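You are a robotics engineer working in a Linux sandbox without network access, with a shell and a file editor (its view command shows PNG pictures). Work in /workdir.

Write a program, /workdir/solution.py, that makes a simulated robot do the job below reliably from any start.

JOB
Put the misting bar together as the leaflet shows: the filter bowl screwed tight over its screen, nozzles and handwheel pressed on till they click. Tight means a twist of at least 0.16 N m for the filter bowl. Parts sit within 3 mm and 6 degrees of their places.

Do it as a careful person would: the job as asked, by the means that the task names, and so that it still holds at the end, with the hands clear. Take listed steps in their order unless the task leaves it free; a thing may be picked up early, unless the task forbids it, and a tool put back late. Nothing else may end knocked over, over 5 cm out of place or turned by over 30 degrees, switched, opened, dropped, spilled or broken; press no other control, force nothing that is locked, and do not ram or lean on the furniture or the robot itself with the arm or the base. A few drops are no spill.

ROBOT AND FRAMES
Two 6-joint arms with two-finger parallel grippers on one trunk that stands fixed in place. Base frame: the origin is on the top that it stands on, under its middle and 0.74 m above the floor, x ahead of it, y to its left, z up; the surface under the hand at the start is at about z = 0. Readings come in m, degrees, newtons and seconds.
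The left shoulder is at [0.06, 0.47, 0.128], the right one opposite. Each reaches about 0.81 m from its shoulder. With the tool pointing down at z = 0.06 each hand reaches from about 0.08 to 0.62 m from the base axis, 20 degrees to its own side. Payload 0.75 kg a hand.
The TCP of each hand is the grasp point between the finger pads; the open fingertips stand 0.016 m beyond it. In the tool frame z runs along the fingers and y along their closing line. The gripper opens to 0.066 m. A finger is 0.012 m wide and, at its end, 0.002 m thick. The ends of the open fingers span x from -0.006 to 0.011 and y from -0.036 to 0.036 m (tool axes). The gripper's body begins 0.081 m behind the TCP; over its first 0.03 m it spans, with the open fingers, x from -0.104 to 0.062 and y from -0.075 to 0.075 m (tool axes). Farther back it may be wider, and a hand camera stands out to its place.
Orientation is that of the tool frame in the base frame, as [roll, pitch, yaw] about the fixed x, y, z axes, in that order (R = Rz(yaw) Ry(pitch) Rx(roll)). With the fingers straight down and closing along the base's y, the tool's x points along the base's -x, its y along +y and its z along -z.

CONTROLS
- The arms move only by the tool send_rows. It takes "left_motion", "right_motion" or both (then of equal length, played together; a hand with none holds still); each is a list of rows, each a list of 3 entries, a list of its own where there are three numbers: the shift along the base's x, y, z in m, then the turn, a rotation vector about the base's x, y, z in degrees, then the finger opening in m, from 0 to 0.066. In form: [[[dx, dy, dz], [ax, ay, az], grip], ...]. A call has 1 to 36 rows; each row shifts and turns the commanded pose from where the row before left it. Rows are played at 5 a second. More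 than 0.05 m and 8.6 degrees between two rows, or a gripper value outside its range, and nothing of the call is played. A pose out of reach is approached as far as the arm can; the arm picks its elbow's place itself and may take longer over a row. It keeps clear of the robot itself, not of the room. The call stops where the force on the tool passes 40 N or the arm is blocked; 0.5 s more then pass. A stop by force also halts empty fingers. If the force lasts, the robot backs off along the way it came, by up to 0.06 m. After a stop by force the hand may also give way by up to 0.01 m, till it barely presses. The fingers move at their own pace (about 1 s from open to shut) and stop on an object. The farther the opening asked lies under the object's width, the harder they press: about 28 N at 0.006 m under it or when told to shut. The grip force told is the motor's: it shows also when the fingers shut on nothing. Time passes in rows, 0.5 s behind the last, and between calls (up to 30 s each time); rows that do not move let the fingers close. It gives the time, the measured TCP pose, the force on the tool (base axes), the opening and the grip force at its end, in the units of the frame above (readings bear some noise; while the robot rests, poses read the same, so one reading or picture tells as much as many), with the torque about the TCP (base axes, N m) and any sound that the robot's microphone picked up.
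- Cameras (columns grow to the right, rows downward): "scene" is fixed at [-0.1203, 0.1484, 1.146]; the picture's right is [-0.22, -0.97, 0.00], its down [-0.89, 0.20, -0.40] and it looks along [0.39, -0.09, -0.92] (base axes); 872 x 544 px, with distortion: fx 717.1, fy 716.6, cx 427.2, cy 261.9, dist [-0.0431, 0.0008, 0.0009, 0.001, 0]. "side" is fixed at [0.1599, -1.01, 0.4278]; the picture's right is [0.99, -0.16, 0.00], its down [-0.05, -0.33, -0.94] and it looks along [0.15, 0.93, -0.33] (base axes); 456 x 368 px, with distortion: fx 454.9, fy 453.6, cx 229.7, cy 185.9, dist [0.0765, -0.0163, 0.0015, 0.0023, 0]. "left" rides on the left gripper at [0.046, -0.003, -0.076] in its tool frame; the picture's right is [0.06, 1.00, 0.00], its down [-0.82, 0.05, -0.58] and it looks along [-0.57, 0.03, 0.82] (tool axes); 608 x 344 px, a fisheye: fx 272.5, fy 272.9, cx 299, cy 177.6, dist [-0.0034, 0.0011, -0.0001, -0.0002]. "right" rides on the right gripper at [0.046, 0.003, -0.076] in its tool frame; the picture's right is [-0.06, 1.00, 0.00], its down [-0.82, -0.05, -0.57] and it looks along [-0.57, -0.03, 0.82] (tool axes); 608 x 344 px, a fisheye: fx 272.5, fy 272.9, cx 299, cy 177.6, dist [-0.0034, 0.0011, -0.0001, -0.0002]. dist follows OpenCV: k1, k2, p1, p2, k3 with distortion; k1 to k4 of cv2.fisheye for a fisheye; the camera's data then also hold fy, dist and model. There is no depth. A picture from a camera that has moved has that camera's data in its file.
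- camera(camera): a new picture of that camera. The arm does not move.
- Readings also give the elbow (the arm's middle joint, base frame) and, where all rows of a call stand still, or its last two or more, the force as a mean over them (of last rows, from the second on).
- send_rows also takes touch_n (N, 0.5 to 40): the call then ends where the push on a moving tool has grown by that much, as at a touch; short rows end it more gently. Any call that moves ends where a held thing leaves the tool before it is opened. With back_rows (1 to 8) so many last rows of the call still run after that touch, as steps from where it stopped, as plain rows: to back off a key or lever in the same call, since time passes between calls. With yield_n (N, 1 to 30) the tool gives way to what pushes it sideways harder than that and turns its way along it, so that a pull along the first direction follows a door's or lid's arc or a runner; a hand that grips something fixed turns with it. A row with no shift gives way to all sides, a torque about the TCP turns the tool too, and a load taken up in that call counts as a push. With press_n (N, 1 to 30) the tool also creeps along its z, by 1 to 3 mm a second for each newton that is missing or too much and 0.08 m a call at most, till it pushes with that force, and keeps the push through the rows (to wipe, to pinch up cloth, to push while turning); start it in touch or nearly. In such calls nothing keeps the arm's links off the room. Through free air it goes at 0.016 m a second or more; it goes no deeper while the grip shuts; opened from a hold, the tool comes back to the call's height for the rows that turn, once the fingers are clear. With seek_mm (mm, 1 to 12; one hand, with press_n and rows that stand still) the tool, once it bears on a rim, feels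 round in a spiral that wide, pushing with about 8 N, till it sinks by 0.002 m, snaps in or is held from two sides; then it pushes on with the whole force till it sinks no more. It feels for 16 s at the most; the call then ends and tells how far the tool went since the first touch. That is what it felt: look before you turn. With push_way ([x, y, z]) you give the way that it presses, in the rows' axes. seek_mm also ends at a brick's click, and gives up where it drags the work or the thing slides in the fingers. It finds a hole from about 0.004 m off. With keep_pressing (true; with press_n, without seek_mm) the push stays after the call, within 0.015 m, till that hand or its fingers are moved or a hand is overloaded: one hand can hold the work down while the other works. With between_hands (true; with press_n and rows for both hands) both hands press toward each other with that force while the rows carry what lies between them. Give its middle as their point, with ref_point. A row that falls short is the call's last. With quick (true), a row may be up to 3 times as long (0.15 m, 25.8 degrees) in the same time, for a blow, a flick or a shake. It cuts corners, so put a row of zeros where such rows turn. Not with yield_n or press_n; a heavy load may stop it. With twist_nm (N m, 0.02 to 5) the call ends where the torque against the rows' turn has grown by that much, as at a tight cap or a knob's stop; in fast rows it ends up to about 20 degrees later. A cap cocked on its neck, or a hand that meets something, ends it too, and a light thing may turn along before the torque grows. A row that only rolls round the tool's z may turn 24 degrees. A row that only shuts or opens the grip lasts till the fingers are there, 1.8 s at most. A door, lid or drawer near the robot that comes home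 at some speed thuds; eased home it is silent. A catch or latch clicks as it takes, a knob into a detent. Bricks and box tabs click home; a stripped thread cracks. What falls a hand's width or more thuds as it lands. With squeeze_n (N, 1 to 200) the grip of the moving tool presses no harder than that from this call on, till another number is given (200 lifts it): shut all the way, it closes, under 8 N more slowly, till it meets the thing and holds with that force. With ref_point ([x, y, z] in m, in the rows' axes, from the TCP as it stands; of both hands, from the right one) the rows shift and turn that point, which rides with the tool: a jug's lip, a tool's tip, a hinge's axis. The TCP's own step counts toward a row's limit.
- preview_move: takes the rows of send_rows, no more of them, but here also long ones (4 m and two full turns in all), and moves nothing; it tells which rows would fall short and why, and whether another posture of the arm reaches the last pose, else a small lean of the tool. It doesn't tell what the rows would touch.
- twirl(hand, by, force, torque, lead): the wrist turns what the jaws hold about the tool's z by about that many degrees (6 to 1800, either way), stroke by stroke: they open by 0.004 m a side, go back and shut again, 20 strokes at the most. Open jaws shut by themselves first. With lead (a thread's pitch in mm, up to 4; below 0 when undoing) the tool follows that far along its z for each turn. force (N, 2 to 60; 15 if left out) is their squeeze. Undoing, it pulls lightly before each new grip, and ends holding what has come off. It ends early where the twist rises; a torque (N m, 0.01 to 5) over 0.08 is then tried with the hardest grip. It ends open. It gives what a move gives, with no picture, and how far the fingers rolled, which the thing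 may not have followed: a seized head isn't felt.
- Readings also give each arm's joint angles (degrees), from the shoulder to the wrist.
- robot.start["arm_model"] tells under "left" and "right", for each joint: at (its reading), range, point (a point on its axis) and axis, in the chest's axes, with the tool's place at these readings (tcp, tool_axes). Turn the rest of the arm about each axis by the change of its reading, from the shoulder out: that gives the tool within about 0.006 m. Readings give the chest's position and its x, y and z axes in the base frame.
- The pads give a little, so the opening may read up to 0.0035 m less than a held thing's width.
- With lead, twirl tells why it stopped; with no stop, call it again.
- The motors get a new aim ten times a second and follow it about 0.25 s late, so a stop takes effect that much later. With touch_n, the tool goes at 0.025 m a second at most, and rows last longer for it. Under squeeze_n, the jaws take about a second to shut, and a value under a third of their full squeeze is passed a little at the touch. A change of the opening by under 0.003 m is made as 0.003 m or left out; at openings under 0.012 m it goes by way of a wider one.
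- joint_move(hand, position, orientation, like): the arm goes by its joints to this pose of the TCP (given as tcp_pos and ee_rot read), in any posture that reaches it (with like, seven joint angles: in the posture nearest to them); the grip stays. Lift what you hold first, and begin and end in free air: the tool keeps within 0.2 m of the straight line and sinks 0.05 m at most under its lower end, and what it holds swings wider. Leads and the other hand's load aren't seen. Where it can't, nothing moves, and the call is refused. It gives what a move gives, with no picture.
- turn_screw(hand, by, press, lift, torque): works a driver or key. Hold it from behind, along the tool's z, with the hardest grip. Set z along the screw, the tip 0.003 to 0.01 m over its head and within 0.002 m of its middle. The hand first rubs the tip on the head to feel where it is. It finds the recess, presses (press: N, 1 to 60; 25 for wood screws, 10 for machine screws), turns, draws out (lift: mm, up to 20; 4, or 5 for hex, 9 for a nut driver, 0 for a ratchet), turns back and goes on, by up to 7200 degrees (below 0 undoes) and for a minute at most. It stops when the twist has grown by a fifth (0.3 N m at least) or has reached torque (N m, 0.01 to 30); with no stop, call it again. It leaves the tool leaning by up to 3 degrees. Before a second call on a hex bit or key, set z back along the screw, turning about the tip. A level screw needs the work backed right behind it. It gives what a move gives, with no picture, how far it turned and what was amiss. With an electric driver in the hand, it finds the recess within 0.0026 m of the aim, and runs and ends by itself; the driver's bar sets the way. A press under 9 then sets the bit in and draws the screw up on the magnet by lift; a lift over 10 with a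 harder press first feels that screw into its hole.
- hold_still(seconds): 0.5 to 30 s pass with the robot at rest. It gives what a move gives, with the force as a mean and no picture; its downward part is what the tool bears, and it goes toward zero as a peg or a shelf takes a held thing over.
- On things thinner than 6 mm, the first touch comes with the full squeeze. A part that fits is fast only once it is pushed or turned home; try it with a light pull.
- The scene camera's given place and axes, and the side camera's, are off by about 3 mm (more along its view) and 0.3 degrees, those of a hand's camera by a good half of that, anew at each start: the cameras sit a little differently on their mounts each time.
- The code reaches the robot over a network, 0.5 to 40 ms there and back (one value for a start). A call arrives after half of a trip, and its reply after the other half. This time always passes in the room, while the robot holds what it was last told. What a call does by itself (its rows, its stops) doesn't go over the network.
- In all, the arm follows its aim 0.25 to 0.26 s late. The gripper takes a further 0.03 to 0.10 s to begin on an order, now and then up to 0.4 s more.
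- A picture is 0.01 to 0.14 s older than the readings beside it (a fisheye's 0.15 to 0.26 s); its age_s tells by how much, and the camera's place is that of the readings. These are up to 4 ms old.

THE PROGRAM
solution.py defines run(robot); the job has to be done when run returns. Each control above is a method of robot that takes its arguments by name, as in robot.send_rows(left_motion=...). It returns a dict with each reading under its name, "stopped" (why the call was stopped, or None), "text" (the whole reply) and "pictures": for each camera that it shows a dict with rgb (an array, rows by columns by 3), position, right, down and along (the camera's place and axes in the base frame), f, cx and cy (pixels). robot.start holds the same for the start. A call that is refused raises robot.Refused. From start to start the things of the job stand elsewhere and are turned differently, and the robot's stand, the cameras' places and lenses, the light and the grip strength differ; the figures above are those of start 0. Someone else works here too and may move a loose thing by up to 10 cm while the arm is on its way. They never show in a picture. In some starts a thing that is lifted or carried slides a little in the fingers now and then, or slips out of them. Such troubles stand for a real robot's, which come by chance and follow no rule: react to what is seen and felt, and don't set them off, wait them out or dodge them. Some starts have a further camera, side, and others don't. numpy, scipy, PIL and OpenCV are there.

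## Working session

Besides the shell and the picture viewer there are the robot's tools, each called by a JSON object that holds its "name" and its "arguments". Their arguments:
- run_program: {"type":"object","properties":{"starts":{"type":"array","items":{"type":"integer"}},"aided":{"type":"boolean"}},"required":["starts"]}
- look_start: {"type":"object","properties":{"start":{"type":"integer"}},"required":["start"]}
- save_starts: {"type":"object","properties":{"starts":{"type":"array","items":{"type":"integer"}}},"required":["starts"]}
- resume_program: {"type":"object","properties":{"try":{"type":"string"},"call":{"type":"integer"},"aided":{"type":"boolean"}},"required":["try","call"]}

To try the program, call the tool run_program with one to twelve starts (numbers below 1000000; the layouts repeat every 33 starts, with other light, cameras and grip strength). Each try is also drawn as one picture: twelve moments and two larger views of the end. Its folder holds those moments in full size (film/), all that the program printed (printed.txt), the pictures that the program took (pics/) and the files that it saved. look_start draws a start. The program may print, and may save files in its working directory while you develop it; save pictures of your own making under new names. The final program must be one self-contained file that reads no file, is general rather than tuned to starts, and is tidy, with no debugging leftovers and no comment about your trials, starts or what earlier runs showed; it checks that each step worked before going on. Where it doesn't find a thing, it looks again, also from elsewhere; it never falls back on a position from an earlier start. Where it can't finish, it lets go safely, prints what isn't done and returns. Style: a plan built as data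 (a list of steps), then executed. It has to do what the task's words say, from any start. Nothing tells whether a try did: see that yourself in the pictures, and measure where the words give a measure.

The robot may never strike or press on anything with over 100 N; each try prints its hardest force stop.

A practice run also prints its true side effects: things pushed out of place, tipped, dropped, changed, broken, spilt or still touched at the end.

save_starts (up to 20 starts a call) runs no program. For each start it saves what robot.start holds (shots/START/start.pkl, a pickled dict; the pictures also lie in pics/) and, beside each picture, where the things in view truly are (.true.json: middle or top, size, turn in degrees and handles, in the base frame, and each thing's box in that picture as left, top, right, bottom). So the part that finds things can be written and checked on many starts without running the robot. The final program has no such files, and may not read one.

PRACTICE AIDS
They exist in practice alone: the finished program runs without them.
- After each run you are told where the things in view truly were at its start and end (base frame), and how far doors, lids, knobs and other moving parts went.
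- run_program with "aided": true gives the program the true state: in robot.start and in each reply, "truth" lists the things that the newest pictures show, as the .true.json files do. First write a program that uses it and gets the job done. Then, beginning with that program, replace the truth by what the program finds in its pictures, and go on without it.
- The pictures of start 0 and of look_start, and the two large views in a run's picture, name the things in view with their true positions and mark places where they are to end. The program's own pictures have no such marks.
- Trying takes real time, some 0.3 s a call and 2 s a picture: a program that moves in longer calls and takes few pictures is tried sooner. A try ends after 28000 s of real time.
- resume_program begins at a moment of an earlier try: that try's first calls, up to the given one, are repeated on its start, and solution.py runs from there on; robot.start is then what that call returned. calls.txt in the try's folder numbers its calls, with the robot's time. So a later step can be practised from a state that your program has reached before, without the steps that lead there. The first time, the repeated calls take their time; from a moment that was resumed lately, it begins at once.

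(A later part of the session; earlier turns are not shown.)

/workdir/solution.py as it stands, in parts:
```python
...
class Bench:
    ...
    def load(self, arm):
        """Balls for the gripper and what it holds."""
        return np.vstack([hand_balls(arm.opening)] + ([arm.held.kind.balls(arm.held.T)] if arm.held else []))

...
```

{"name": "run_program", "arguments": {"starts": [132,133,134,135,136,139,140,142,147,151,160,164]}}

```text
start 132: the program ran to its end; ended at 965 s after 464 calls; force stops 0; side effects: none; picture: runs/033_start132/film.png
truly, at the start (base frame, m): misting pipe middle [0.309, 0.015, 0.04], turned -86.0 degrees; black riser middle [0.435, -0.237, 0.053], turned -90.0 degrees; black riser middle [0.435, -0.289, 0.053], turned -90.0 degrees; black riser middle [0.435, -0.341, 0.053], turned -90.0 degrees; black riser middle [0.435, -0.393, 0.053], turned -90.0 degrees; filter screen middle [0.43, 0.265, 0.037], turned -90.0 degrees; orange mist nozzle middle [0.168, -0.244, 0.01], turned 127.0 degrees; orange mist nozzle middle [0.501, -0.48, 0.01], turned 104.0 degrees; orange mist nozzle middle [0.407, -0.138, 0.01], turned 46.0 degrees; orange mist nozzle middle [0.243, -0.244, 0.01], turned 162.0 degrees; filter bowl middle [0.43, 0.36, 0.04], turned 180.0 degrees; red handwheel middle [0.331, 0.402, 0.022], turned 57.0 degrees; parts board middle [0.39, 0.33, 0.004], turned -90.0 degrees; seed cloth middle [0.326, -0.501, 0.024], its own corners [[0.227, -0.481, 0.014], [0.301, -0.509, 0.001], [0.419, -0.518, 0.001], [0.319, -0.46, 0.038]], 14% lying open; parts board middle [0.39, -0.315, 0.012], turned -90.0 degrees
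truly, at the end (base frame, m): misting pipe middle [0.309, 0.015, 0.04], turned -86.0 degrees; black riser middle [0.319, -0.128, 0.092], turned -35.0 degrees; black riser middle [0.316, -0.08, 0.092], turned -87.0 degrees; black riser middle [0.312, -0.032, 0.092], turned -87.0 degrees; black riser middle [0.309, 0.016, 0.092], turned -107.0 degrees; filter screen middle [0.304, 0.077, 0.085], turned -87.0 degrees; orange mist nozzle middle [0.316, -0.08, 0.142], turned 176.0 degrees; orange mist nozzle middle [0.31, 0.016, 0.142], turned -134.0 degrees; orange mist nozzle middle [0.312, -0.032, 0.142], turned -165.0 degrees; orange mist nozzle middle [0.319, -0.128, 0.142], turned -36.0 degrees; filter bowl middle [0.304, 0.078, 0.088], turned 129.0 degrees; red handwheel middle [0.3, 0.139, 0.08], turned 21.0 degrees; seed cloth middle [0.326, -0.501, 0.024], its own corners [[0.227, -0.481, 0.014], [0.301, -0.509, 0.001], [0.419, -0.518, 0.001], [0.319, -0.46, 0.038]], 14% lying open; parts board middle [0.39, 0.33, 0.004], turned -90.0 degrees; parts board middle [0.389, -0.316, 0.012], turned -90.0 degrees
The filter bowl bears a twist of 0.30 N m.
The misting bar is put together. Heard: snap, snap, snap, snap, snap.

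start 133: the program ran to its end; ended at 1024 s after 460 calls; force stops 0; side effects: none; picture: runs/033_start133/film.png
truly, at the start (base frame, m): misting pipe middle [0.279, -0.005, 0.04], turned -92.0 degrees; black riser middle [0.385, -0.237, 0.053], turned -90.0 degrees; black riser middle [0.385, -0.289, 0.053], turned -90.0 degrees; black riser middle [0.385, -0.341, 0.053], turned -90.0 degrees; black riser middle [0.385, -0.393, 0.053], turned -90.0 degrees; filter screen middle [0.36, 0.265, 0.037], turned -84.0 degrees; orange mist nozzle middle [0.452, -0.25, 0.013], turned -18.0 degrees; orange mist nozzle middle [0.243, -0.268, 0.018], turned -122.0 degrees; orange mist nozzle middle [0.404, -0.146, 0.01], turned 111.0 degrees; orange mist nozzle middle [0.212, -0.417, 0.01], turned -156.0 degrees; filter bowl middle [0.35, 0.359, 0.04], turned -174.0 degrees; red handwheel middle [0.238, 0.279, 0.022], turned -161.0 degrees; parts board middle [0.314, 0.325, 0.004], turned -84.0 degrees; seed cloth middle [0.276, -0.501, 0.024], its own corners [[0.177, -0.481, 0.014], [0.251, -0.509, 0.001], [0.369, -0.518, 0.001], [0.269, -0.46, 0.038]], 14% lying open; parts board middle [0.34, -0.315, 0.012], turned -90.0 degrees
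truly, at the end (base frame, m): misting pipe middle [0.279, -0.005, 0.04], turned -92.0 degrees; black riser middle [0.278, -0.053, 0.092], turned -91.0 degrees; black riser middle [0.275, -0.149, 0.092], turned -32.0 degrees; black riser middle [0.28, -0.005, 0.092], turned -111.0 degrees; black riser middle [0.276, -0.101, 0.092], turned -13.0 degrees; filter screen middle [0.281, 0.057, 0.087], turned -117.0 degrees; orange mist nozzle middle [0.278, -0.053, 0.142], turned 103.0 degrees; orange mist nozzle middle [0.275, -0.149, 0.142], turned -66.0 degrees; orange mist nozzle middle [0.28, -0.005, 0.143], turned -20.0 degrees; orange mist nozzle middle [0.276, -0.101, 0.142], turned -28.0 degrees; filter bowl middle [0.281, 0.057, 0.088], turned -52.0 degrees; red handwheel middle [0.283, 0.119, 0.08], turned -172.0 degrees; seed cloth middle [0.276, -0.501, 0.024], its own corners [[0.177, -0.481, 0.014], [0.251, -0.509, 0.001], [0.369, -0.518, 0.001], [0.269, -0.46, 0.038]], 14% lying open; parts board middle [0.338, -0.317, 0.012], turned -90.0 degrees; parts board middle [0.314, 0.325, 0.004], turned -84.0 degrees
The filter bowl bears a twist of 0.34 N m.
The misting bar is put together. Heard: snap, snap, snap, snap, snap.

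start 134: the program ran to its end; ended at 2648 s after 1042 calls; force stops 0; side effects: mist nozzle on the floor; picture: runs/033_start134/film.png
truly, at the start (base frame, m): misting pipe middle [0.246, 0.004, 0.04], turned -91.0 degrees; black riser middle [0.404, -0.249, 0.053], turned -93.0 degrees; black riser middle [0.402, -0.301, 0.053], turned -93.0 degrees; black riser middle [0.4, -0.353, 0.053], turned -93.0 degrees; black riser middle [0.397, -0.405, 0.053], turned -93.0 degrees; filter screen middle [0.372, 0.275, 0.037], turned -88.0 degrees; orange mist nozzle middle [0.308, -0.409, 0.018], turned -70.0 degrees; orange mist nozzle middle [0.195, -0.251, 0.01], turned 56.0 degrees; orange mist nozzle middle [0.352, -0.074, 0.01], turned 146.0 degrees; orange mist nozzle middle [0.455, -0.335, 0.018], turned -76.0 degrees; filter bowl middle [0.369, 0.37, 0.04], turned -178.0 degrees; red handwheel middle [0.285, 0.251, 0.022], turned 165.0 degrees; seed cloth middle [0.276, -0.501, 0.024], its own corners [[0.177, -0.481, 0.014], [0.251, -0.509, 0.001], [0.369, -0.518, 0.001], [0.269, -0.46, 0.038]], 14% lying open; parts board middle [0.356, -0.325, 0.012], turned -93.0 degrees; parts board middle [0.33, 0.339, 0.004], turned -88.0 degrees
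truly, at the end (base frame, m): misting pipe middle [0.246, 0.004, 0.04], turned -91.0 degrees; black riser middle [0.244, -0.139, 0.092], turned -55.0 degrees; black riser middle [0.245, -0.043, 0.092], turned -95.0 degrees; black riser middle [0.245, -0.091, 0.092], turned -25.0 degrees; black riser middle [0.246, 0.005, 0.092], turned -94.0 degrees; filter screen middle [0.246, 0.067, 0.087], turned -123.0 degrees; orange mist nozzle middle [0.245, -0.091, 0.142], turned 176.0 degrees; orange mist nozzle middle [0.245, 0.006, 0.142], turned -9.0 degrees; orange mist nozzle middle [0.246, -0.043, 0.142], turned -20.0 degrees; orange mist nozzle middle [0.787, 0.029, -0.73], turned 164.0 degrees; filter bowl middle [0.246, 0.067, 0.088], turned 131.0 degrees; red handwheel middle [0.247, 0.129, 0.08], turned 123.0 degrees; seed cloth middle [0.276, -0.501, 0.024], its own corners [[0.177, -0.481, 0.014], [0.251, -0.509, 0.001], [0.369, -0.518, 0.001], [0.269, -0.46, 0.038]], 14% lying open; parts board middle [0.354, -0.327, 0.012], turned -93.0 degrees; parts board middle [0.33, 0.339, 0.004], turned -88.0 degrees
The filter bowl bears a twist of 0.30 N m.
An attempt to press nozzle 4 on failed: no loose nozzle is to be seen.
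An attempt to press nozzle 4 on failed: no loose nozzle is to be seen.
An attempt to press nozzle 4 on failed: no loose nozzle is to be seen.
An attempt to press nozzle 4 on failed: no loose nozzle is to be seen.
An attempt to press nozzle 4 on failed: no loose nozzle is to be seen.
An attempt to press nozzle 4 on failed: no loose nozzle is to be seen.
An attempt to press nozzle 4 on failed: no loose nozzle is to be seen.
An attempt to press nozzle 4 on failed: no loose nozzle is to be seen.
An attempt to press nozzle 4 on failed: no loose nozzle is to be seen.
An attempt to press nozzle 4 on failed: no loose nozzle is to be seen.
Stopped: no loose nozzle is to be seen. Not done: press nozzle 4 on; check the finished bar; draw the hands back.

start 135: the program ran to its end; ended at 995 s after 472 calls; force stops 0; side effects: none; picture: runs/033_start135/film.png
truly, at the start (base frame, m): misting pipe middle [0.247, 0.008, 0.04], turned -105.0 degrees; black riser middle [0.385, -0.237, 0.053], turned -90.0 degrees; black riser middle [0.385, -0.289, 0.053], turned -90.0 degrees; black riser middle [0.385, -0.341, 0.053], turned -90.0 degrees; black riser middle [0.385, -0.393, 0.053], turned -90.0 degrees; filter screen middle [0.362, 0.269, 0.037], turned -94.0 degrees; orange mist nozzle middle [0.565, -0.265, 0.01], turned 158.0 degrees; orange mist nozzle middle [0.477, -0.451, 0.01], turned -166.0 degrees; orange mist nozzle middle [0.308, -0.432, 0.012], turned -152.0 degrees; orange mist nozzle middle [0.163, -0.303, 0.01], turned 98.0 degrees; filter bowl middle [0.368, 0.364, 0.04], turned 176.0 degrees; red handwheel middle [0.19, 0.234, 0.014], turned 91.0 degrees; seed cloth middle [0.276, -0.501, 0.024], its own corners [[0.177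, -0.481, 0.014], [0.251, -0.509, 0.001], [0.369, -0.518, 0.001], [0.269, -0.46, 0.038]], 14% lying open; parts board middle [0.34, -0.315, 0.012], turned -90.0 degrees; parts board middle [0.326, 0.336, 0.004], turned -94.0 degrees
truly, at the end (base frame, m): misting pipe middle [0.247, 0.008, 0.04], turned -105.0 degrees; black riser middle [0.209, -0.131, 0.092], turned -55.0 degrees; black riser middle [0.222, -0.085, 0.092], turned -106.0 degrees; black riser middle [0.234, -0.038, 0.092], turned -106.0 degrees; black riser middle [0.247, 0.008, 0.092], turned -116.0 degrees; filter screen middle [0.264, 0.067, 0.085], turned -138.0 degrees; orange mist nozzle middle [0.247, 0.008, 0.142], turned -48.0 degrees; orange mist nozzle middle [0.234, -0.037, 0.142], turned -30.0 degrees; orange mist nozzle middle [0.209, -0.131, 0.142], turned -66.0 degrees; orange mist nozzle middle [0.221, -0.085, 0.142], turned -25.0 degrees; filter bowl middle [0.263, 0.068, 0.088], turned 116.0 degrees; red handwheel middle [0.28, 0.128, 0.08], turned 95.0 degrees; seed cloth middle [0.276, -0.501, 0.024], its own corners [[0.177, -0.481, 0.014], [0.251, -0.509, 0.001], [0.369, -0.518, 0.001], [0.269, -0.46, 0.038]], 14% lying open; parts board middle [0.326, 0.336, 0.004], turned -94.0 degrees; parts board middle [0.338, -0.315, 0.012], turned -90.0 degrees
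The filter bowl bears a twist of 0.39 N m.
The misting bar is put together. Heard: snap, snap, snap, snap, snap.

start 136: the program ran to its end; ended at 981 s after 475 calls; force stops 0; side effects: none; picture: runs/033_start136/film.png
truly, at the start (base frame, m): misting pipe middle [0.24, 0.009, 0.04], turned -82.0 degrees; black riser middle [0.41, -0.242, 0.053], turned -91.0 degrees; black riser middle [0.408, -0.294, 0.053], turned -91.0 degrees; black riser middle [0.407, -0.346, 0.053], turned -91.0 degrees; black riser middle [0.406, -0.398, 0.053], turned -91.0 degrees; filter screen middle [0.343, 0.266, 0.037], turned -97.0 degrees; orange mist nozzle middle [0.13, -0.345, 0.01], turned -112.0 degrees; orange mist nozzle middle [0.462, -0.318, 0.018], turned -1.0 degrees; orange mist nozzle middle [0.342, -0.075, 0.01], turned 131.0 degrees; orange mist nozzle middle [0.37, -0.174, 0.01], turned 34.0 degrees; filter bowl middle [0.354, 0.361, 0.04], turned 173.0 degrees; red handwheel middle [0.389, 0.43, 0.022], turned 159.0 degrees; seed cloth middle [0.276, -0.501, 0.024], its own corners [[0.177, -0.481, 0.014], [0.251, -0.509, 0.001], [0.369, -0.518, 0.001], [0.269, -0.46, 0.038]], 14% lying open; parts board middle [0.311, 0.336, 0.004], turned -97.0 degrees; parts board middle [0.363, -0.319, 0.012], turned -91.0 degrees
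truly, at the end (base frame, m): misting pipe middle [0.24, 0.009, 0.04], turned -82.0 degrees; black riser middle [0.26, -0.133, 0.092], turned -52.0 degrees; black riser middle [0.247, -0.038, 0.092], turned -84.0 degrees; black riser middle [0.239, 0.01, 0.092], turned -104.0 degrees; black riser middle [0.254, -0.085, 0.092], turned -3.0 degrees; filter screen middle [0.229, 0.071, 0.086], turned -127.0 degrees; orange mist nozzle middle [0.26, -0.133, 0.142], turned -49.0 degrees; orange mist nozzle middle [0.239, 0.011, 0.142], turned -118.0 degrees; orange mist nozzle middle [0.247, -0.038, 0.142], turned -161.0 degrees; orange mist nozzle middle [0.254, -0.085, 0.142], turned -161.0 degrees; filter bowl middle [0.231, 0.071, 0.088], turned 124.0 degrees; red handwheel middle [0.222, 0.133, 0.08], turned 46.0 degrees; seed cloth middle [0.276, -0.501, 0.024], its own corners [[0.177, -0.481, 0.014], [0.251, -0.509, 0.001], [0.369, -0.518, 0.001], [0.269, -0.46, 0.038]], 14% lying open; parts board middle [0.311, 0.336, 0.004], turned -97.0 degrees; parts board middle [0.362, -0.317, 0.012], turned -91.0 degrees
The filter bowl bears a twist of 0.29 N m.
The misting bar is put together. Heard: snap, snap, snap, snap, snap.

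start 139: the program ran to its end; ended at 964 s after 469 calls; force stops 1, the hardest at 41 N; side effects: none; picture: runs/033_start139/film.png
truly, at the start (base frame, m): misting pipe middle [0.257, 0.016, 0.04], turned -89.0 degrees; black riser middle [0.385, -0.237, 0.053], turned -90.0 degrees; black riser middle [0.385, -0.289, 0.053], turned -90.0 degrees; black riser middle [0.385, -0.341, 0.053], turned -90.0 degrees; black riser middle [0.385, -0.393, 0.053], turned -90.0 degrees; filter screen middle [0.372, 0.274, 0.037], turned -92.0 degrees; orange mist nozzle middle [0.509, -0.424, 0.01], turned -130.0 degrees; orange mist nozzle middle [0.355, -0.074, 0.01], turned 74.0 degrees; orange mist nozzle middle [0.537, -0.256, 0.01], turned 32.0 degrees; orange mist nozzle middle [0.133, -0.259, 0.01], turned -55.0 degrees; filter bowl middle [0.376, 0.369, 0.04], turned 178.0 degrees; red handwheel middle [0.35, 0.115, 0.014], turned -77.0 degrees; seed cloth middle [0.276, -0.501, 0.024], its own corners [[0.177, -0.481, 0.014], [0.251, -0.509, 0.001], [0.369, -0.518, 0.001], [0.269, -0.46, 0.038]], 14% lying open; parts board middle [0.335, 0.34, 0.004], turned -92.0 degrees; parts board middle [0.34, -0.315, 0.012], turned -90.0 degrees
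truly, at the end (base frame, m): misting pipe middle [0.257, 0.016, 0.04], turned -89.0 degrees; black riser middle [0.258, 0.016, 0.092], turned -129.0 degrees; black riser middle [0.259, -0.128, 0.092], turned -30.0 degrees; black riser middle [0.258, -0.032, 0.092], turned -89.0 degrees; black riser middle [0.259, -0.08, 0.092], turned -11.0 degrees; filter screen middle [0.257, 0.078, 0.086], turned -122.0 degrees; orange mist nozzle middle [0.258, -0.032, 0.142], turned -19.0 degrees; orange mist nozzle middle [0.259, -0.079, 0.142], turned -175.0 degrees; orange mist nozzle middle [0.258, 0.015, 0.142], turned 146.0 degrees; orange mist nozzle middle [0.259, -0.128, 0.142], turned -29.0 degrees; filter bowl middle [0.257, 0.078, 0.088], turned 135.0 degrees; red handwheel middle [0.256, 0.14, 0.08], turned -116.0 degrees; seed cloth middle [0.276, -0.501, 0.024], its own corners [[0.177, -0.481, 0.014], [0.251, -0.509, 0.001], [0.369, -0.518, 0.001], [0.269, -0.46, 0.038]], 14% lying open; parts board middle [0.335, 0.34, 0.004], turned -92.0 degrees; parts board middle [0.338, -0.316, 0.012], turned -90.0 degrees
The filter bowl bears a twist of 0.32 N m.
The misting bar is put together. Heard: snap, snap, snap, snap, snap.

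start 140: the program ran to its end; ended at 919 s after 438 calls; force stops 0; side effects: none; picture: runs/033_start140/film.png
truly, at the start (base frame, m): misting pipe middle [0.311, 0.014, 0.04], turned -89.0 degrees; black riser middle [0.435, -0.237, 0.053], turned -90.0 degrees; black riser middle [0.435, -0.289, 0.053], turned -90.0 degrees; black riser middle [0.435, -0.341, 0.053], turned -90.0 degrees; black riser middle [0.435, -0.393, 0.053], turned -90.0 degrees; filter screen middle [0.43, 0.265, 0.037], turned -90.0 degrees; orange mist nozzle middle [0.531, -0.258, 0.01], turned -170.0 degrees; orange mist nozzle middle [0.297, -0.275, 0.018], turned 85.0 degrees; orange mist nozzle middle [0.334, -0.213, 0.018], turned 126.0 degrees; orange mist nozzle middle [0.583, -0.277, 0.01], turned -115.0 degrees; filter bowl middle [0.43, 0.36, 0.04], turned 180.0 degrees; red handwheel middle [0.418, 0.044, 0.014], turned 159.0 degrees; parts board middle [0.39, -0.315, 0.012], turned -90.0 degrees; leaflet middle [0.58, 0.005, 0.133], turned -90.0 degrees; seed cloth middle [0.326, -0.501, 0.024], its own corners [[0.227, -0.481, 0.014], [0.301, -0.509, 0.001], [0.419, -0.518, 0.001], [0.319, -0.46, 0.038]], 14% lying open; parts board middle [0.39, 0.33, 0.004], turned -90.0 degrees
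truly, at the end (base frame, m): misting pipe middle [0.311, 0.015, 0.04], turned -89.0 degrees; black riser middle [0.312, -0.033, 0.092], turned -90.0 degrees; black riser middle [0.313, -0.129, 0.092], turned -29.0 degrees; black riser middle [0.313, -0.081, 0.092], turned -90.0 degrees; black riser middle [0.311, 0.015, 0.092], turned -110.0 degrees; filter screen middle [0.31, 0.077, 0.086], turned -120.0 degrees; orange mist nozzle middle [0.312, -0.033, 0.142], turned -161.0 degrees; orange mist nozzle middle [0.313, -0.129, 0.142], turned -13.0 degrees; orange mist nozzle middle [0.313, -0.082, 0.142], turned -160.0 degrees; orange mist nozzle middle [0.31, 0.015, 0.142], turned 172.0 degrees; filter bowl middle [0.31, 0.077, 0.088], turned 126.0 degrees; red handwheel middle [0.309, 0.139, 0.08], turned 160.0 degrees; seed cloth middle [0.326, -0.501, 0.024], its own corners [[0.227, -0.481, 0.014], [0.301, -0.509, 0.001], [0.419, -0.518, 0.001], [0.319, -0.46, 0.038]], 14% lying open; parts board middle [0.39, 0.33, 0.004], turned -90.0 degrees; parts board middle [0.386, -0.315, 0.012], turned -90.0 degrees
The filter bowl bears a twist of 0.37 N m.
The misting bar is put together. Heard: snap, snap, snap, snap, snap.

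start 142: the program ran to its end; ended at 989 s after 465 calls; force stops 0; side effects: none; picture: runs/033_start142/film.png
truly, at the start (base frame, m): misting pipe middle [0.293, 0.015, 0.04], turned -86.0 degrees; black riser middle [0.435, -0.237, 0.053], turned -90.0 degrees; black riser middle [0.435, -0.289, 0.053], turned -90.0 degrees; black riser middle [0.435, -0.341, 0.053], turned -90.0 degrees; black riser middle [0.435, -0.393, 0.053], turned -90.0 degrees; filter screen middle [0.43, 0.265, 0.037], turned -90.0 degrees; orange mist nozzle middle [0.416, 0.044, 0.01], turned -111.0 degrees; orange mist nozzle middle [0.4, -0.07, 0.01], turned 71.0 degrees; orange mist nozzle middle [0.399, -0.018, 0.01], turned -176.0 degrees; orange mist nozzle middle [0.435, -0.128, 0.01], turned -111.0 degrees; filter bowl middle [0.43, 0.36, 0.04], turned -180.0 degrees; red handwheel middle [0.538, 0.305, 0.014], turned -121.0 degrees; parts board middle [0.39, -0.315, 0.012], turned -90.0 degrees; leaflet middle [0.58, 0.005, 0.133], turned -90.0 degrees; seed cloth middle [0.327, -0.5, 0.024], its own corners [[0.228, -0.481, 0.014], [0.302, -0.509, 0.001], [0.419, -0.518, 0.001], [0.319, -0.46, 0.038]], 14% lying open; parts board middle [0.39, 0.33, 0.004], turned -90.0 degrees
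truly, at the end (base frame, m): misting pipe middle [0.293, 0.015, 0.04], turned -86.0 degrees; black riser middle [0.303, -0.129, 0.092], turned -35.0 degrees; black riser middle [0.299, -0.081, 0.092], turned -86.0 degrees; black riser middle [0.296, -0.033, 0.092], turned -87.0 degrees; black riser middle [0.293, 0.015, 0.092], turned -106.0 degrees; filter screen middle [0.289, 0.077, 0.085], turned -126.0 degrees; orange mist nozzle middle [0.299, -0.081, 0.142], turned 171.0 degrees; orange mist nozzle middle [0.296, -0.032, 0.142], turned -176.0 degrees; orange mist nozzle middle [0.302, -0.129, 0.142], turned 174.0 degrees; orange mist nozzle middle [0.293, 0.015, 0.142], turned -156.0 degrees; filter bowl middle [0.289, 0.077, 0.088], turned -176.0 degrees; red handwheel middle [0.285, 0.139, 0.08], turned 122.0 degrees; seed cloth middle [0.327, -0.5, 0.024], its own corners [[0.228, -0.481, 0.014], [0.302, -0.509, 0.001], [0.419, -0.518, 0.001], [0.319, -0.46, 0.038]], 14% lying open; parts board middle [0.39, 0.33, 0.004], turned -90.0 degrees; parts board middle [0.39, -0.315, 0.012], turned -90.0 degrees
An attempt to put the bowl over the screen failed: the filter bowl is not where it was.
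The filter bowl bears a twist of 0.29 N m.
The misting bar is put together. Heard: snap, snap, snap, snap, snap.

start 147: the program ran to its end; ended at 862 s after 425 calls; force stops 0; side effects: none; picture: runs/033_start147/film.png
truly, at the start (base frame, m): misting pipe middle [0.24, -0.004, 0.04], turned -88.0 degrees; black riser middle [0.385, -0.237, 0.053], turned -90.0 degrees; black riser middle [0.385, -0.289, 0.053], turned -90.0 degrees; black riser middle [0.385, -0.341, 0.053], turned -90.0 degrees; black riser middle [0.385, -0.393, 0.053], turned -90.0 degrees; filter screen middle [0.377, 0.269, 0.037], turned -89.0 degrees; orange mist nozzle middle [0.195, -0.281, 0.01], turned -160.0 degrees; orange mist nozzle middle [0.371, -0.145, 0.01], turned 94.0 degrees; orange mist nozzle middle [0.451, -0.346, 0.012], turned -46.0 degrees; orange mist nozzle middle [0.261, -0.318, 0.018], turned -55.0 degrees; filter bowl middle [0.375, 0.364, 0.04], turned -179.0 degrees; red handwheel middle [0.163, 0.312, 0.014], turned 71.0 degrees; parts board middle [0.336, 0.333, 0.004], turned -89.0 degrees; seed cloth middle [0.277, -0.5, 0.024], its own corners [[0.178, -0.481, 0.014], [0.252, -0.509, 0.001], [0.369, -0.518, 0.001], [0.269, -0.46, 0.038]], 14% lying open; parts board middle [0.34, -0.315, 0.012], turned -90.0 degrees
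truly, at the end (base frame, m): misting pipe middle [0.24, -0.004, 0.04], turned -88.0 degrees; black riser middle [0.244, -0.147, 0.092], turned -37.0 degrees; black riser middle [0.243, -0.099, 0.092], turned -89.0 degrees; black riser middle [0.241, -0.051, 0.092], turned -72.0 degrees; black riser middle [0.24, -0.003, 0.092], turned -90.0 degrees; filter screen middle [0.239, 0.058, 0.085], turned -126.0 degrees; orange mist nozzle middle [0.24, -0.002, 0.142], turned -23.0 degrees; orange mist nozzle middle [0.242, -0.099, 0.142], turned -32.0 degrees; orange mist nozzle middle [0.241, -0.052, 0.142], turned -97.0 degrees; orange mist nozzle middle [0.243, -0.147, 0.142], turned -17.0 degrees; filter bowl middle [0.239, 0.059, 0.088], turned 76.0 degrees; red handwheel middle [0.237, 0.121, 0.08], turned 73.0 degrees; seed cloth middle [0.277, -0.5, 0.024], its own corners [[0.178, -0.481, 0.014], [0.252, -0.509, 0.001], [0.369, -0.518, 0.001], [0.269, -0.46, 0.038]], 14% lying open; parts board middle [0.336, 0.333, 0.004], turned -89.0 degrees; parts board middle [0.338, -0.316, 0.012], turned -90.0 degrees
The filter bowl bears a twist of 0.29 N m.
The misting bar is put together. Heard: snap, snap, snap, snap, snap.

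start 151: the program ran to its end; ended at 1121 s after 516 calls; force stops 0; side effects: none; picture: runs/033_start151/film.png
truly, at the start (base frame, m): misting pipe middle [0.291, 0.016, 0.04], turned -101.0 degrees; black riser middle [0.435, -0.237, 0.053], turned -90.0 degrees; black riser middle [0.435, -0.289, 0.053], turned -90.0 degrees; black riser middle [0.435, -0.341, 0.053], turned -90.0 degrees; black riser middle [0.435, -0.393, 0.053], turned -90.0 degrees; filter screen middle [0.418, 0.27, 0.037], turned -90.0 degrees; orange mist nozzle middle [0.555, -0.353, 0.01], turned -78.0 degrees; orange mist nozzle middle [0.495, -0.235, 0.012], turned 43.0 degrees; orange mist nozzle middle [0.433, -0.075, 0.01], turned 89.0 degrees; orange mist nozzle middle [0.519, -0.344, 0.01], turned -131.0 degrees; filter bowl middle [0.418, 0.365, 0.04], turned -180.0 degrees; red handwheel middle [0.371, 0.495, 0.014], turned -102.0 degrees; seed cloth middle [0.326, -0.501, 0.024], its own corners [[0.227, -0.481, 0.014], [0.301, -0.509, 0.001], [0.419, -0.518, 0.001], [0.319, -0.46, 0.038]], 14% lying open; parts board middle [0.39, -0.315, 0.012], turned -90.0 degrees; parts board middle [0.378, 0.335, 0.004], turned -90.0 degrees
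truly, at the end (base frame, m): misting pipe middle [0.291, 0.016, 0.04], turned -101.0 degrees; black riser middle [0.272, -0.078, 0.092], turned -102.0 degrees; black riser middle [0.263, -0.125, 0.092], turned -40.0 degrees; black riser middle [0.282, -0.031, 0.092], turned -101.0 degrees; black riser middle [0.291, 0.016, 0.092], turned -111.0 degrees; filter screen middle [0.303, 0.077, 0.085], turned -132.0 degrees; orange mist nozzle middle [0.282, -0.031, 0.142], turned -11.0 degrees; orange mist nozzle middle [0.273, -0.078, 0.143], turned -173.0 degrees; orange mist nozzle middle [0.29, 0.016, 0.142], turned 35.0 degrees; orange mist nozzle middle [0.263, -0.125, 0.142], turned 94.0 degrees; filter bowl middle [0.303, 0.077, 0.088], turned 144.0 degrees; red handwheel middle [0.315, 0.138, 0.08], turned 21.0 degrees; seed cloth middle [0.326, -0.501, 0.024], its own corners [[0.227, -0.481, 0.014], [0.301, -0.509, 0.001], [0.419, -0.518, 0.001], [0.319, -0.46, 0.038]], 14% lying open; parts board middle [0.378, 0.335, 0.004], turned -90.0 degrees; parts board middle [0.388, -0.316, 0.012], turned -90.0 degrees
The filter bowl bears a twist of 0.28 N m.
An attempt to press nozzle 3 on failed: the nozzle is not where it was.
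The misting bar is put together. Heard: snap, snap, snap, snap, snap.

start 160: the program ran to its end; ended at 914 s after 438 calls; force stops 0; side effects: none; picture: runs/033_start160/film.png
truly, at the start (base frame, m): misting pipe middle [0.24, 0.012, 0.04], turned -91.0 degrees; black riser middle [0.385, -0.237, 0.053], turned -90.0 degrees; black riser middle [0.385, -0.289, 0.053], turned -90.0 degrees; black riser middle [0.385, -0.341, 0.053], turned -90.0 degrees; black riser middle [0.385, -0.393, 0.053], turned -90.0 degrees; filter screen middle [0.334, 0.267, 0.037], turned -98.0 degrees; orange mist nozzle middle [0.342, -0.043, 0.01], turned -164.0 degrees; orange mist nozzle middle [0.36, 0.065, 0.01], turned 89.0 degrees; orange mist nozzle middle [0.479, -0.449, 0.01], turned -147.0 degrees; orange mist nozzle middle [0.47, -0.293, 0.01], turned -42.0 degrees; filter bowl middle [0.348, 0.361, 0.04], turned 172.0 degrees; red handwheel middle [0.21, 0.369, 0.022], turned -136.0 degrees; seed cloth middle [0.276, -0.501, 0.024], its own corners [[0.177, -0.481, 0.014], [0.251, -0.509, 0.001], [0.369, -0.518, 0.001], [0.269, -0.46, 0.038]], 14% lying open; parts board middle [0.34, -0.315, 0.012], turned -90.0 degrees; parts board middle [0.304, 0.337, 0.004], turned -98.0 degrees
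truly, at the end (base frame, m): misting pipe middle [0.24, 0.012, 0.04], turned -91.0 degrees; black riser middle [0.239, -0.035, 0.092], turned -91.0 degrees; black riser middle [0.239, -0.131, 0.092], turned -33.0 degrees; black riser middle [0.239, -0.083, 0.092], turned -90.0 degrees; black riser middle [0.24, 0.013, 0.092], turned -110.0 degrees; filter screen middle [0.241, 0.074, 0.085], turned -128.0 degrees; orange mist nozzle middle [0.239, -0.131, 0.142], turned 179.0 degrees; orange mist nozzle middle [0.238, -0.083, 0.142], turned 170.0 degrees; orange mist nozzle middle [0.239, -0.034, 0.142], turned -24.0 degrees; orange mist nozzle middle [0.24, 0.013, 0.142], turned -36.0 degrees; filter bowl middle [0.241, 0.075, 0.088], turned 122.0 degrees; red handwheel middle [0.242, 0.137, 0.08], turned -157.0 degrees; seed cloth middle [0.276, -0.501, 0.024], its own corners [[0.177, -0.481, 0.014], [0.251, -0.509, 0.001], [0.369, -0.518, 0.001], [0.269, -0.46, 0.038]], 14% lying open; parts board middle [0.304, 0.337, 0.004], turned -98.0 degrees; parts board middle [0.339, -0.317, 0.012], turned -90.0 degrees
The filter bowl bears a twist of 0.28 N m.
The misting bar is put together. Heard: snap, snap, snap, snap, snap.

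start 164: the program ran to its end; ended at 994 s after 485 calls; force stops 1, the hardest at 41 N; side effects: none; picture: runs/033_start164/film.png
truly, at the start (base frame, m): misting pipe middle [0.253, -0.007, 0.04], turned -90.0 degrees; black riser middle [0.385, -0.237, 0.053], turned -90.0 degrees; black riser middle [0.385, -0.289, 0.053], turned -90.0 degrees; black riser middle [0.385, -0.341, 0.053], turned -90.0 degrees; black riser middle [0.385, -0.393, 0.053], turned -90.0 degrees; filter screen middle [0.365, 0.273, 0.037], turned -88.0 degrees; orange mist nozzle middle [0.285, -0.298, 0.018], turned 19.0 degrees; orange mist nozzle middle [0.248, -0.443, 0.015], turned -120.0 degrees; orange mist nozzle middle [0.525, -0.257, 0.01], turned -31.0 degrees; orange mist nozzle middle [0.134, -0.337, 0.01], turned -109.0 degrees; filter bowl middle [0.362, 0.368, 0.04], turned -178.0 degrees; red handwheel middle [0.344, 0.175, 0.014], turned -114.0 degrees; parts board middle [0.323, 0.336, 0.004], turned -88.0 degrees; parts board middle [0.34, -0.315, 0.012], turned -90.0 degrees; seed cloth middle [0.277, -0.5, 0.024], its own corners [[0.178, -0.481, 0.014], [0.252, -0.509, 0.001], [0.369, -0.518, 0.001], [0.269, -0.46, 0.038]], 14% lying open
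truly, at the end (base frame, m): misting pipe middle [0.253, -0.007, 0.04], turned -90.0 degrees; black riser middle [0.254, -0.151, 0.092], turned -39.0 degrees; black riser middle [0.254, -0.103, 0.092], turned -90.0 degrees; black riser middle [0.253, -0.055, 0.092], turned -112.0 degrees; black riser middle [0.253, -0.007, 0.092], turned -110.0 degrees; filter screen middle [0.253, 0.054, 0.085], turned -128.0 degrees; orange mist nozzle middle [0.254, -0.151, 0.142], turned -43.0 degrees; orange mist nozzle middle [0.254, -0.103, 0.143], turned 131.0 degrees; orange mist nozzle middle [0.253, -0.007, 0.142], turned -33.0 degrees; orange mist nozzle middle [0.253, -0.055, 0.142], turned -6.0 degrees; filter bowl middle [0.252, 0.055, 0.088], turned 112.0 degrees; red handwheel middle [0.252, 0.117, 0.08], turned -134.0 degrees; seed cloth middle [0.277, -0.5, 0.024], its own corners [[0.178, -0.481, 0.014], [0.252, -0.509, 0.001], [0.369, -0.518, 0.001], [0.269, -0.46, 0.038]], 14% lying open; parts board middle [0.323, 0.336, 0.004], turned -88.0 degrees; parts board middle [0.337, -0.317, 0.012], turned -90.0 degrees
The filter bowl bears a twist of 0.51 N m.
The misting bar is put together. Heard: snap, snap, snap, snap, snap.
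```

View /workdir/runs/033_start134/film.png

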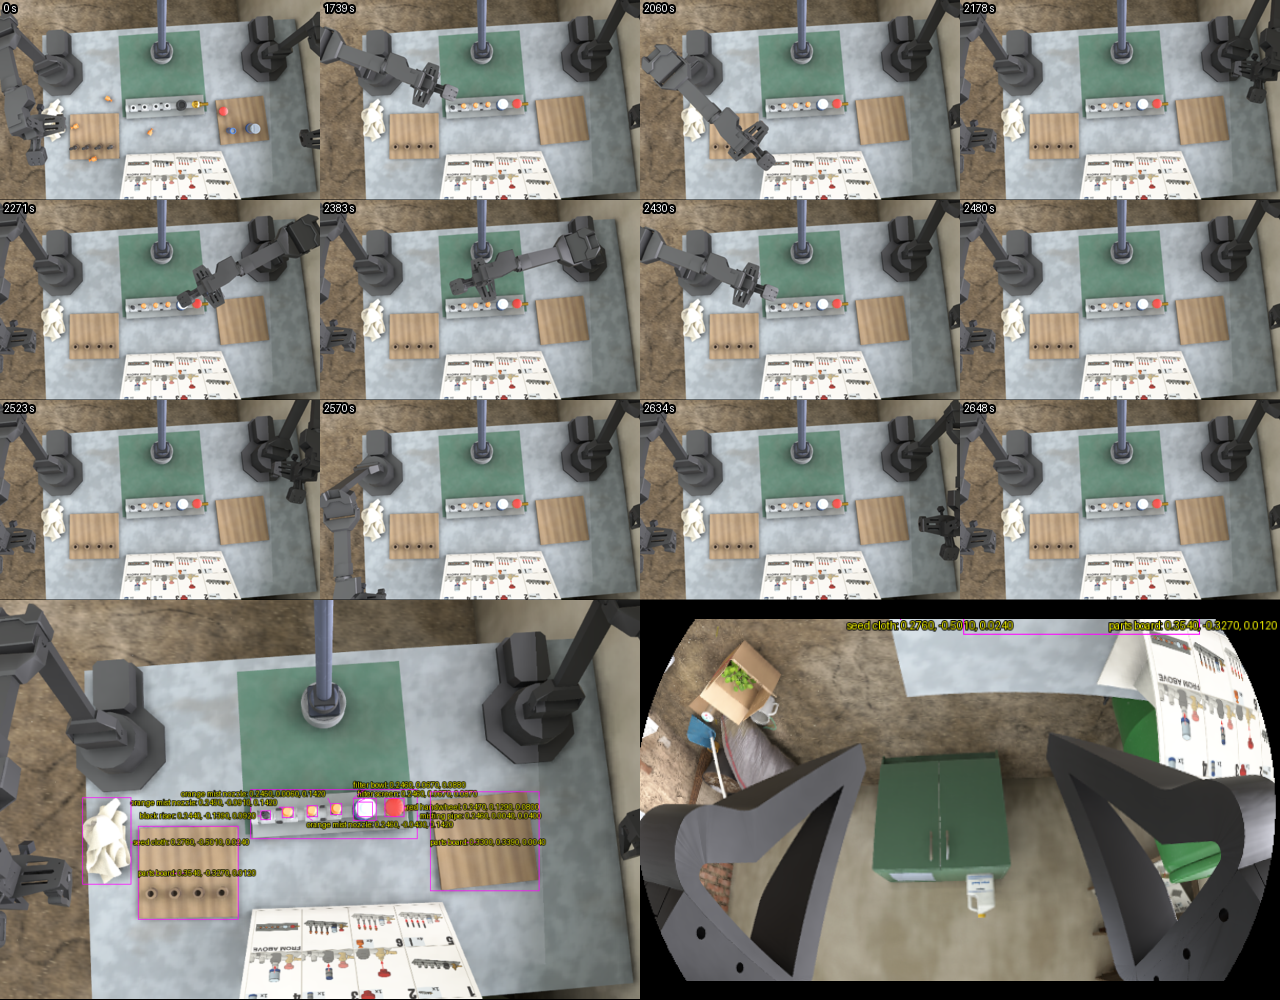

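```bash
cd /workdir; cmp solution.py dev/old/final_b.py; ls runs/033_start134/film; python3 - <<'E'
import glob,json,os
for f in sorted(glob.glob('runs/033_start134/pics/*.json'), key=lambda f:int(os.path.basename(f).split('_')[0]))[:130]:
    d=json.load(open(f)); print(os.path.basename(f)[:-5], d.get('time_s',''), [round(x,2) for x in d['position']], end='; ')
E
```

```text
00_0s.png
01_1739s.png
02_2060s.png
03_2178s.png
04_2271s.png
05_2383s.png
06_2430s.png
07_2480s.png
08_2523s.png
09_2570s.png
10_2634s.png
11_2648s.png
000_left  [0.35, 0.47, 0.37]; 000_scene  [0.31, -0.04, 1.12]; 000_side  [-0.34, -0.82, 0.98]; 000_right  [0.25, -0.39, 0.38]; 001_scene  [0.31, -0.04, 1.12]; 007_scene  [0.31, -0.04, 1.12]; 010_left  [0.23, 0.13, 0.31]; 012_left  [0.17, 0.12, 0.25]; 015_left  [0.14, 0.14, 0.18]; 018_left  [0.23, 0.15, 0.24]; 020_left  [0.24, 0.2, 0.24]; 025_right  [0.23, -0.11, 0.31]; 027_right  [0.16, -0.11, 0.23]; 030_right  [0.13, -0.13, 0.18]; 033_right  [0.23, -0.14, 0.24]; 035_right  [0.23, -0.17, 0.23]; 038_scene  [0.31, -0.04, 1.12]; 041_left  [0.24, 0.37, 0.15]; 047_left  [0.25, 0.27, 0.16]; 052_left  [0.25, 0.27, 0.12]; 058_left  [0.23, 0.17, 0.21]; 076_left  [0.23, 0.17, 0.22]; 078_left  [0.29, 0.39, 0.18]; 081_left  [0.33, 0.3, 0.19]; 086_left  [0.33, 0.3, 0.15]; 093_left  [0.23, 0.11, 0.24]; 111_left  [0.23, 0.11, 0.24]; 113_left  [0.2, 0.18, 0.2]; 117_left  [0.24, 0.41, 0.18]; 119_left  [0.32, 0.38, 0.19]; 126_left  [0.33, 0.38, 0.13]; 132_left  [0.23, 0.11, 0.26]; 146_left  [0.23, 0.11, 0.25]; 148_left  [0.23, 0.11, 0.25]; 218_left  [0.21, 0.09, 0.25]; 221_left  [0.2, 0.18, 0.21]; 226_right  [0.24, -0.43, 0.21]; 229_right  [0.38, -0.45, 0.22]; 234_right  [0.38, -0.45, 0.14]; 240_right  [0.23, -0.03, 0.22]; 260_right  [0.23, -0.03, 0.25]; 263_right  [0.27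, -0.36, 0.21]; 265_right  [0.4, -0.35, 0.22]; 270_right  [0.39, -0.34, 0.14]; 277_right  [0.23, -0.08, 0.22]; 298_right  [0.23, -0.08, 0.25]; 300_right  [0.25, -0.4, 0.21]; 302_right  [0.35, -0.37, 0.22]; 308_right  [0.36, -0.37, 0.14]; 313_right  [0.23, -0.13, 0.22]; 335_right  [0.23, -0.13, 0.25]; 338_right  [0.3, -0.3, 0.17]; 340_right  [0.37, -0.28, 0.21]; 345_right  [0.37, -0.28, 0.14]; 351_right  [0.23, -0.18, 0.22]; 371_right  [0.24, -0.18, 0.25]; 373_right  [0.17, -0.28, 0.19]; 377_right  [0.14, -0.32, 0.13]; 382_right  [0.14, -0.31, 0.08]; 387_right  [0.11, -0.2, 0.11]; 398_right  [0.09, -0.15, 0.19]; 403_right  [0.09, -0.04, 0.13]; 408_right  [0.1, -0.06, 0.09]; 414_right  [0.31, -0.02, 0.23]; 429_right  [0.36, -0.04, 0.22]; 433_right  [0.33, -0.1, 0.19]; 437_right  [0.29, -0.03, 0.14]; 442_right  [0.3, -0.04, 0.08]; 448_right  [0.31, -0.07, 0.23]; 463_right  [0.36, -0.08, 0.22]; 466_right  [0.27, -0.41, 0.19]; 469_right  [0.31, -0.44, 0.15]; 475_right  [0.31, -0.45, 0.1]; 481_right  [0.16, -0.11, 0.21]; 494_right  [0.11, -0.12, 0.17]; 499_scene  [0.31, -0.04, 1.12]; 501_left  [0.41, 0.13, 0.23]; 502_scene  [0.31, -0.04, 1.12]; 504_left  [0.43, 0.28, 0.27]; 505_scene  [0.31, -0.04, 1.12]; 508_right  [0.44, -0.26, 0.27]; 509_scene  [0.31, -0.04, 1.12]; 513_left  [0.13, 0.45, 0.29]; 514_scene  [0.31, -0.04, 1.12]; 518_right  [0.13, -0.44, 0.28]; 519_scene  [0.31, -0.04, 1.12]; 522_left  [0.29, 0.1, 0.27]; 523_scene  [0.31, -0.04, 1.12]; 525_left  [0.17, 0.04, 0.29]; 526_scene  [0.31, -0.04, 1.12]; 529_right  [0.5, -0.43, 0.28]; 530_scene  [0.31, -0.04, 1.12]; 532_right  [0.32, -0.23, 0.28]; 533_scene  [0.31, -0.04, 1.12]; 536_left  [0.32, 0.25, 0.29]; 537_scene  [0.31, -0.04, 1.12]; 540_right  [0.15, -0.25, 0.28]; 541_scene  [0.31, -0.04, 1.12]; 544_left  [0.19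, 0.19, 0.29]; 545_scene  [0.31, -0.04, 1.12]; 547_left  [0.49, 0.45, 0.29]; 548_scene  [0.31, -0.04, 1.12]; 550_left  [0.31, 0.44, 0.29]; 551_scene  [0.31, -0.04, 1.12]; 554_right  [0.32, -0.43, 0.28]; 555_scene  [0.31, -0.04, 1.12]; 557_scene  [0.31, -0.04, 1.12]; 558_scene  [0.31, -0.04, 1.12]; 560_left  [0.41, 0.13, 0.23]; 561_scene  [0.31, -0.04, 1.12]; 563_left  [0.43, 0.28, 0.27]; 564_scene  [0.31, -0.04, 1.12]; 567_right  [0.43, -0.26, 0.27]; 568_scene  [0.31, -0.04, 1.12]; 572_left  [0.13, 0.45, 0.29]; 573_scene  [0.31, -0.04, 1.12]; 577_right  [0.14, -0.44, 0.28]; 578_scene  [0.31, -0.04, 1.12]; 581_left  [0.29, 0.1, 0.27]; 582_scene  [0.31, -0.04, 1.12]; 584_left  [0.17, 0.04, 0.29]; 585_scene  [0.31, -0.04, 1.12]; 588_right  [0.5, -0.43, 0.28]; 589_scene  [0.31, -0.04, 1.12]; 591_right  [0.32, -0.23, 0.28]; 592_scene  [0.31, -0.04, 1.12]; 595_left  [0.32, 0.25, 0.29]; 596_scene  [0.31, -0.04, 1.12]; 599_right  [0.15, -0.25, 0.28]; 600_scene  [0.31, -0.04, 1.12]; 
```

```bash
cd /workdir && cat > dev/sheet.py <<'E'
import sys,cv2,numpy as np,glob
d=sys.argv[1]; cols=int(sys.argv[2]); w=int(sys.argv[3]); ims=[]
for n in sys.argv[4:]:
    f=sorted(glob.glob(f'/workdir/runs/{d}/pics/{n}*.png'))[0]; im=cv2.imread(f)
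    im=cv2.resize(im,(w,int(w*0.6)),interpolation=cv2.INTER_AREA); cv2.putText(im,n,(5,18),0,.6,(0,255,255),2); ims.append(im)
while len(ims)%cols: ims.append(ims[0]*0)
cv2.imwrite('/workdir/dev/a.png',np.vstack([np.hstack(ims[i:i+cols]) for i in range(0,len(ims),cols)]))
E
python3 dev/sheet.py 033_start134 3 600 000_scene 007 038 226 229 263 265 300 338 373 433 466 499 529 508
```

```text
(no output)
```

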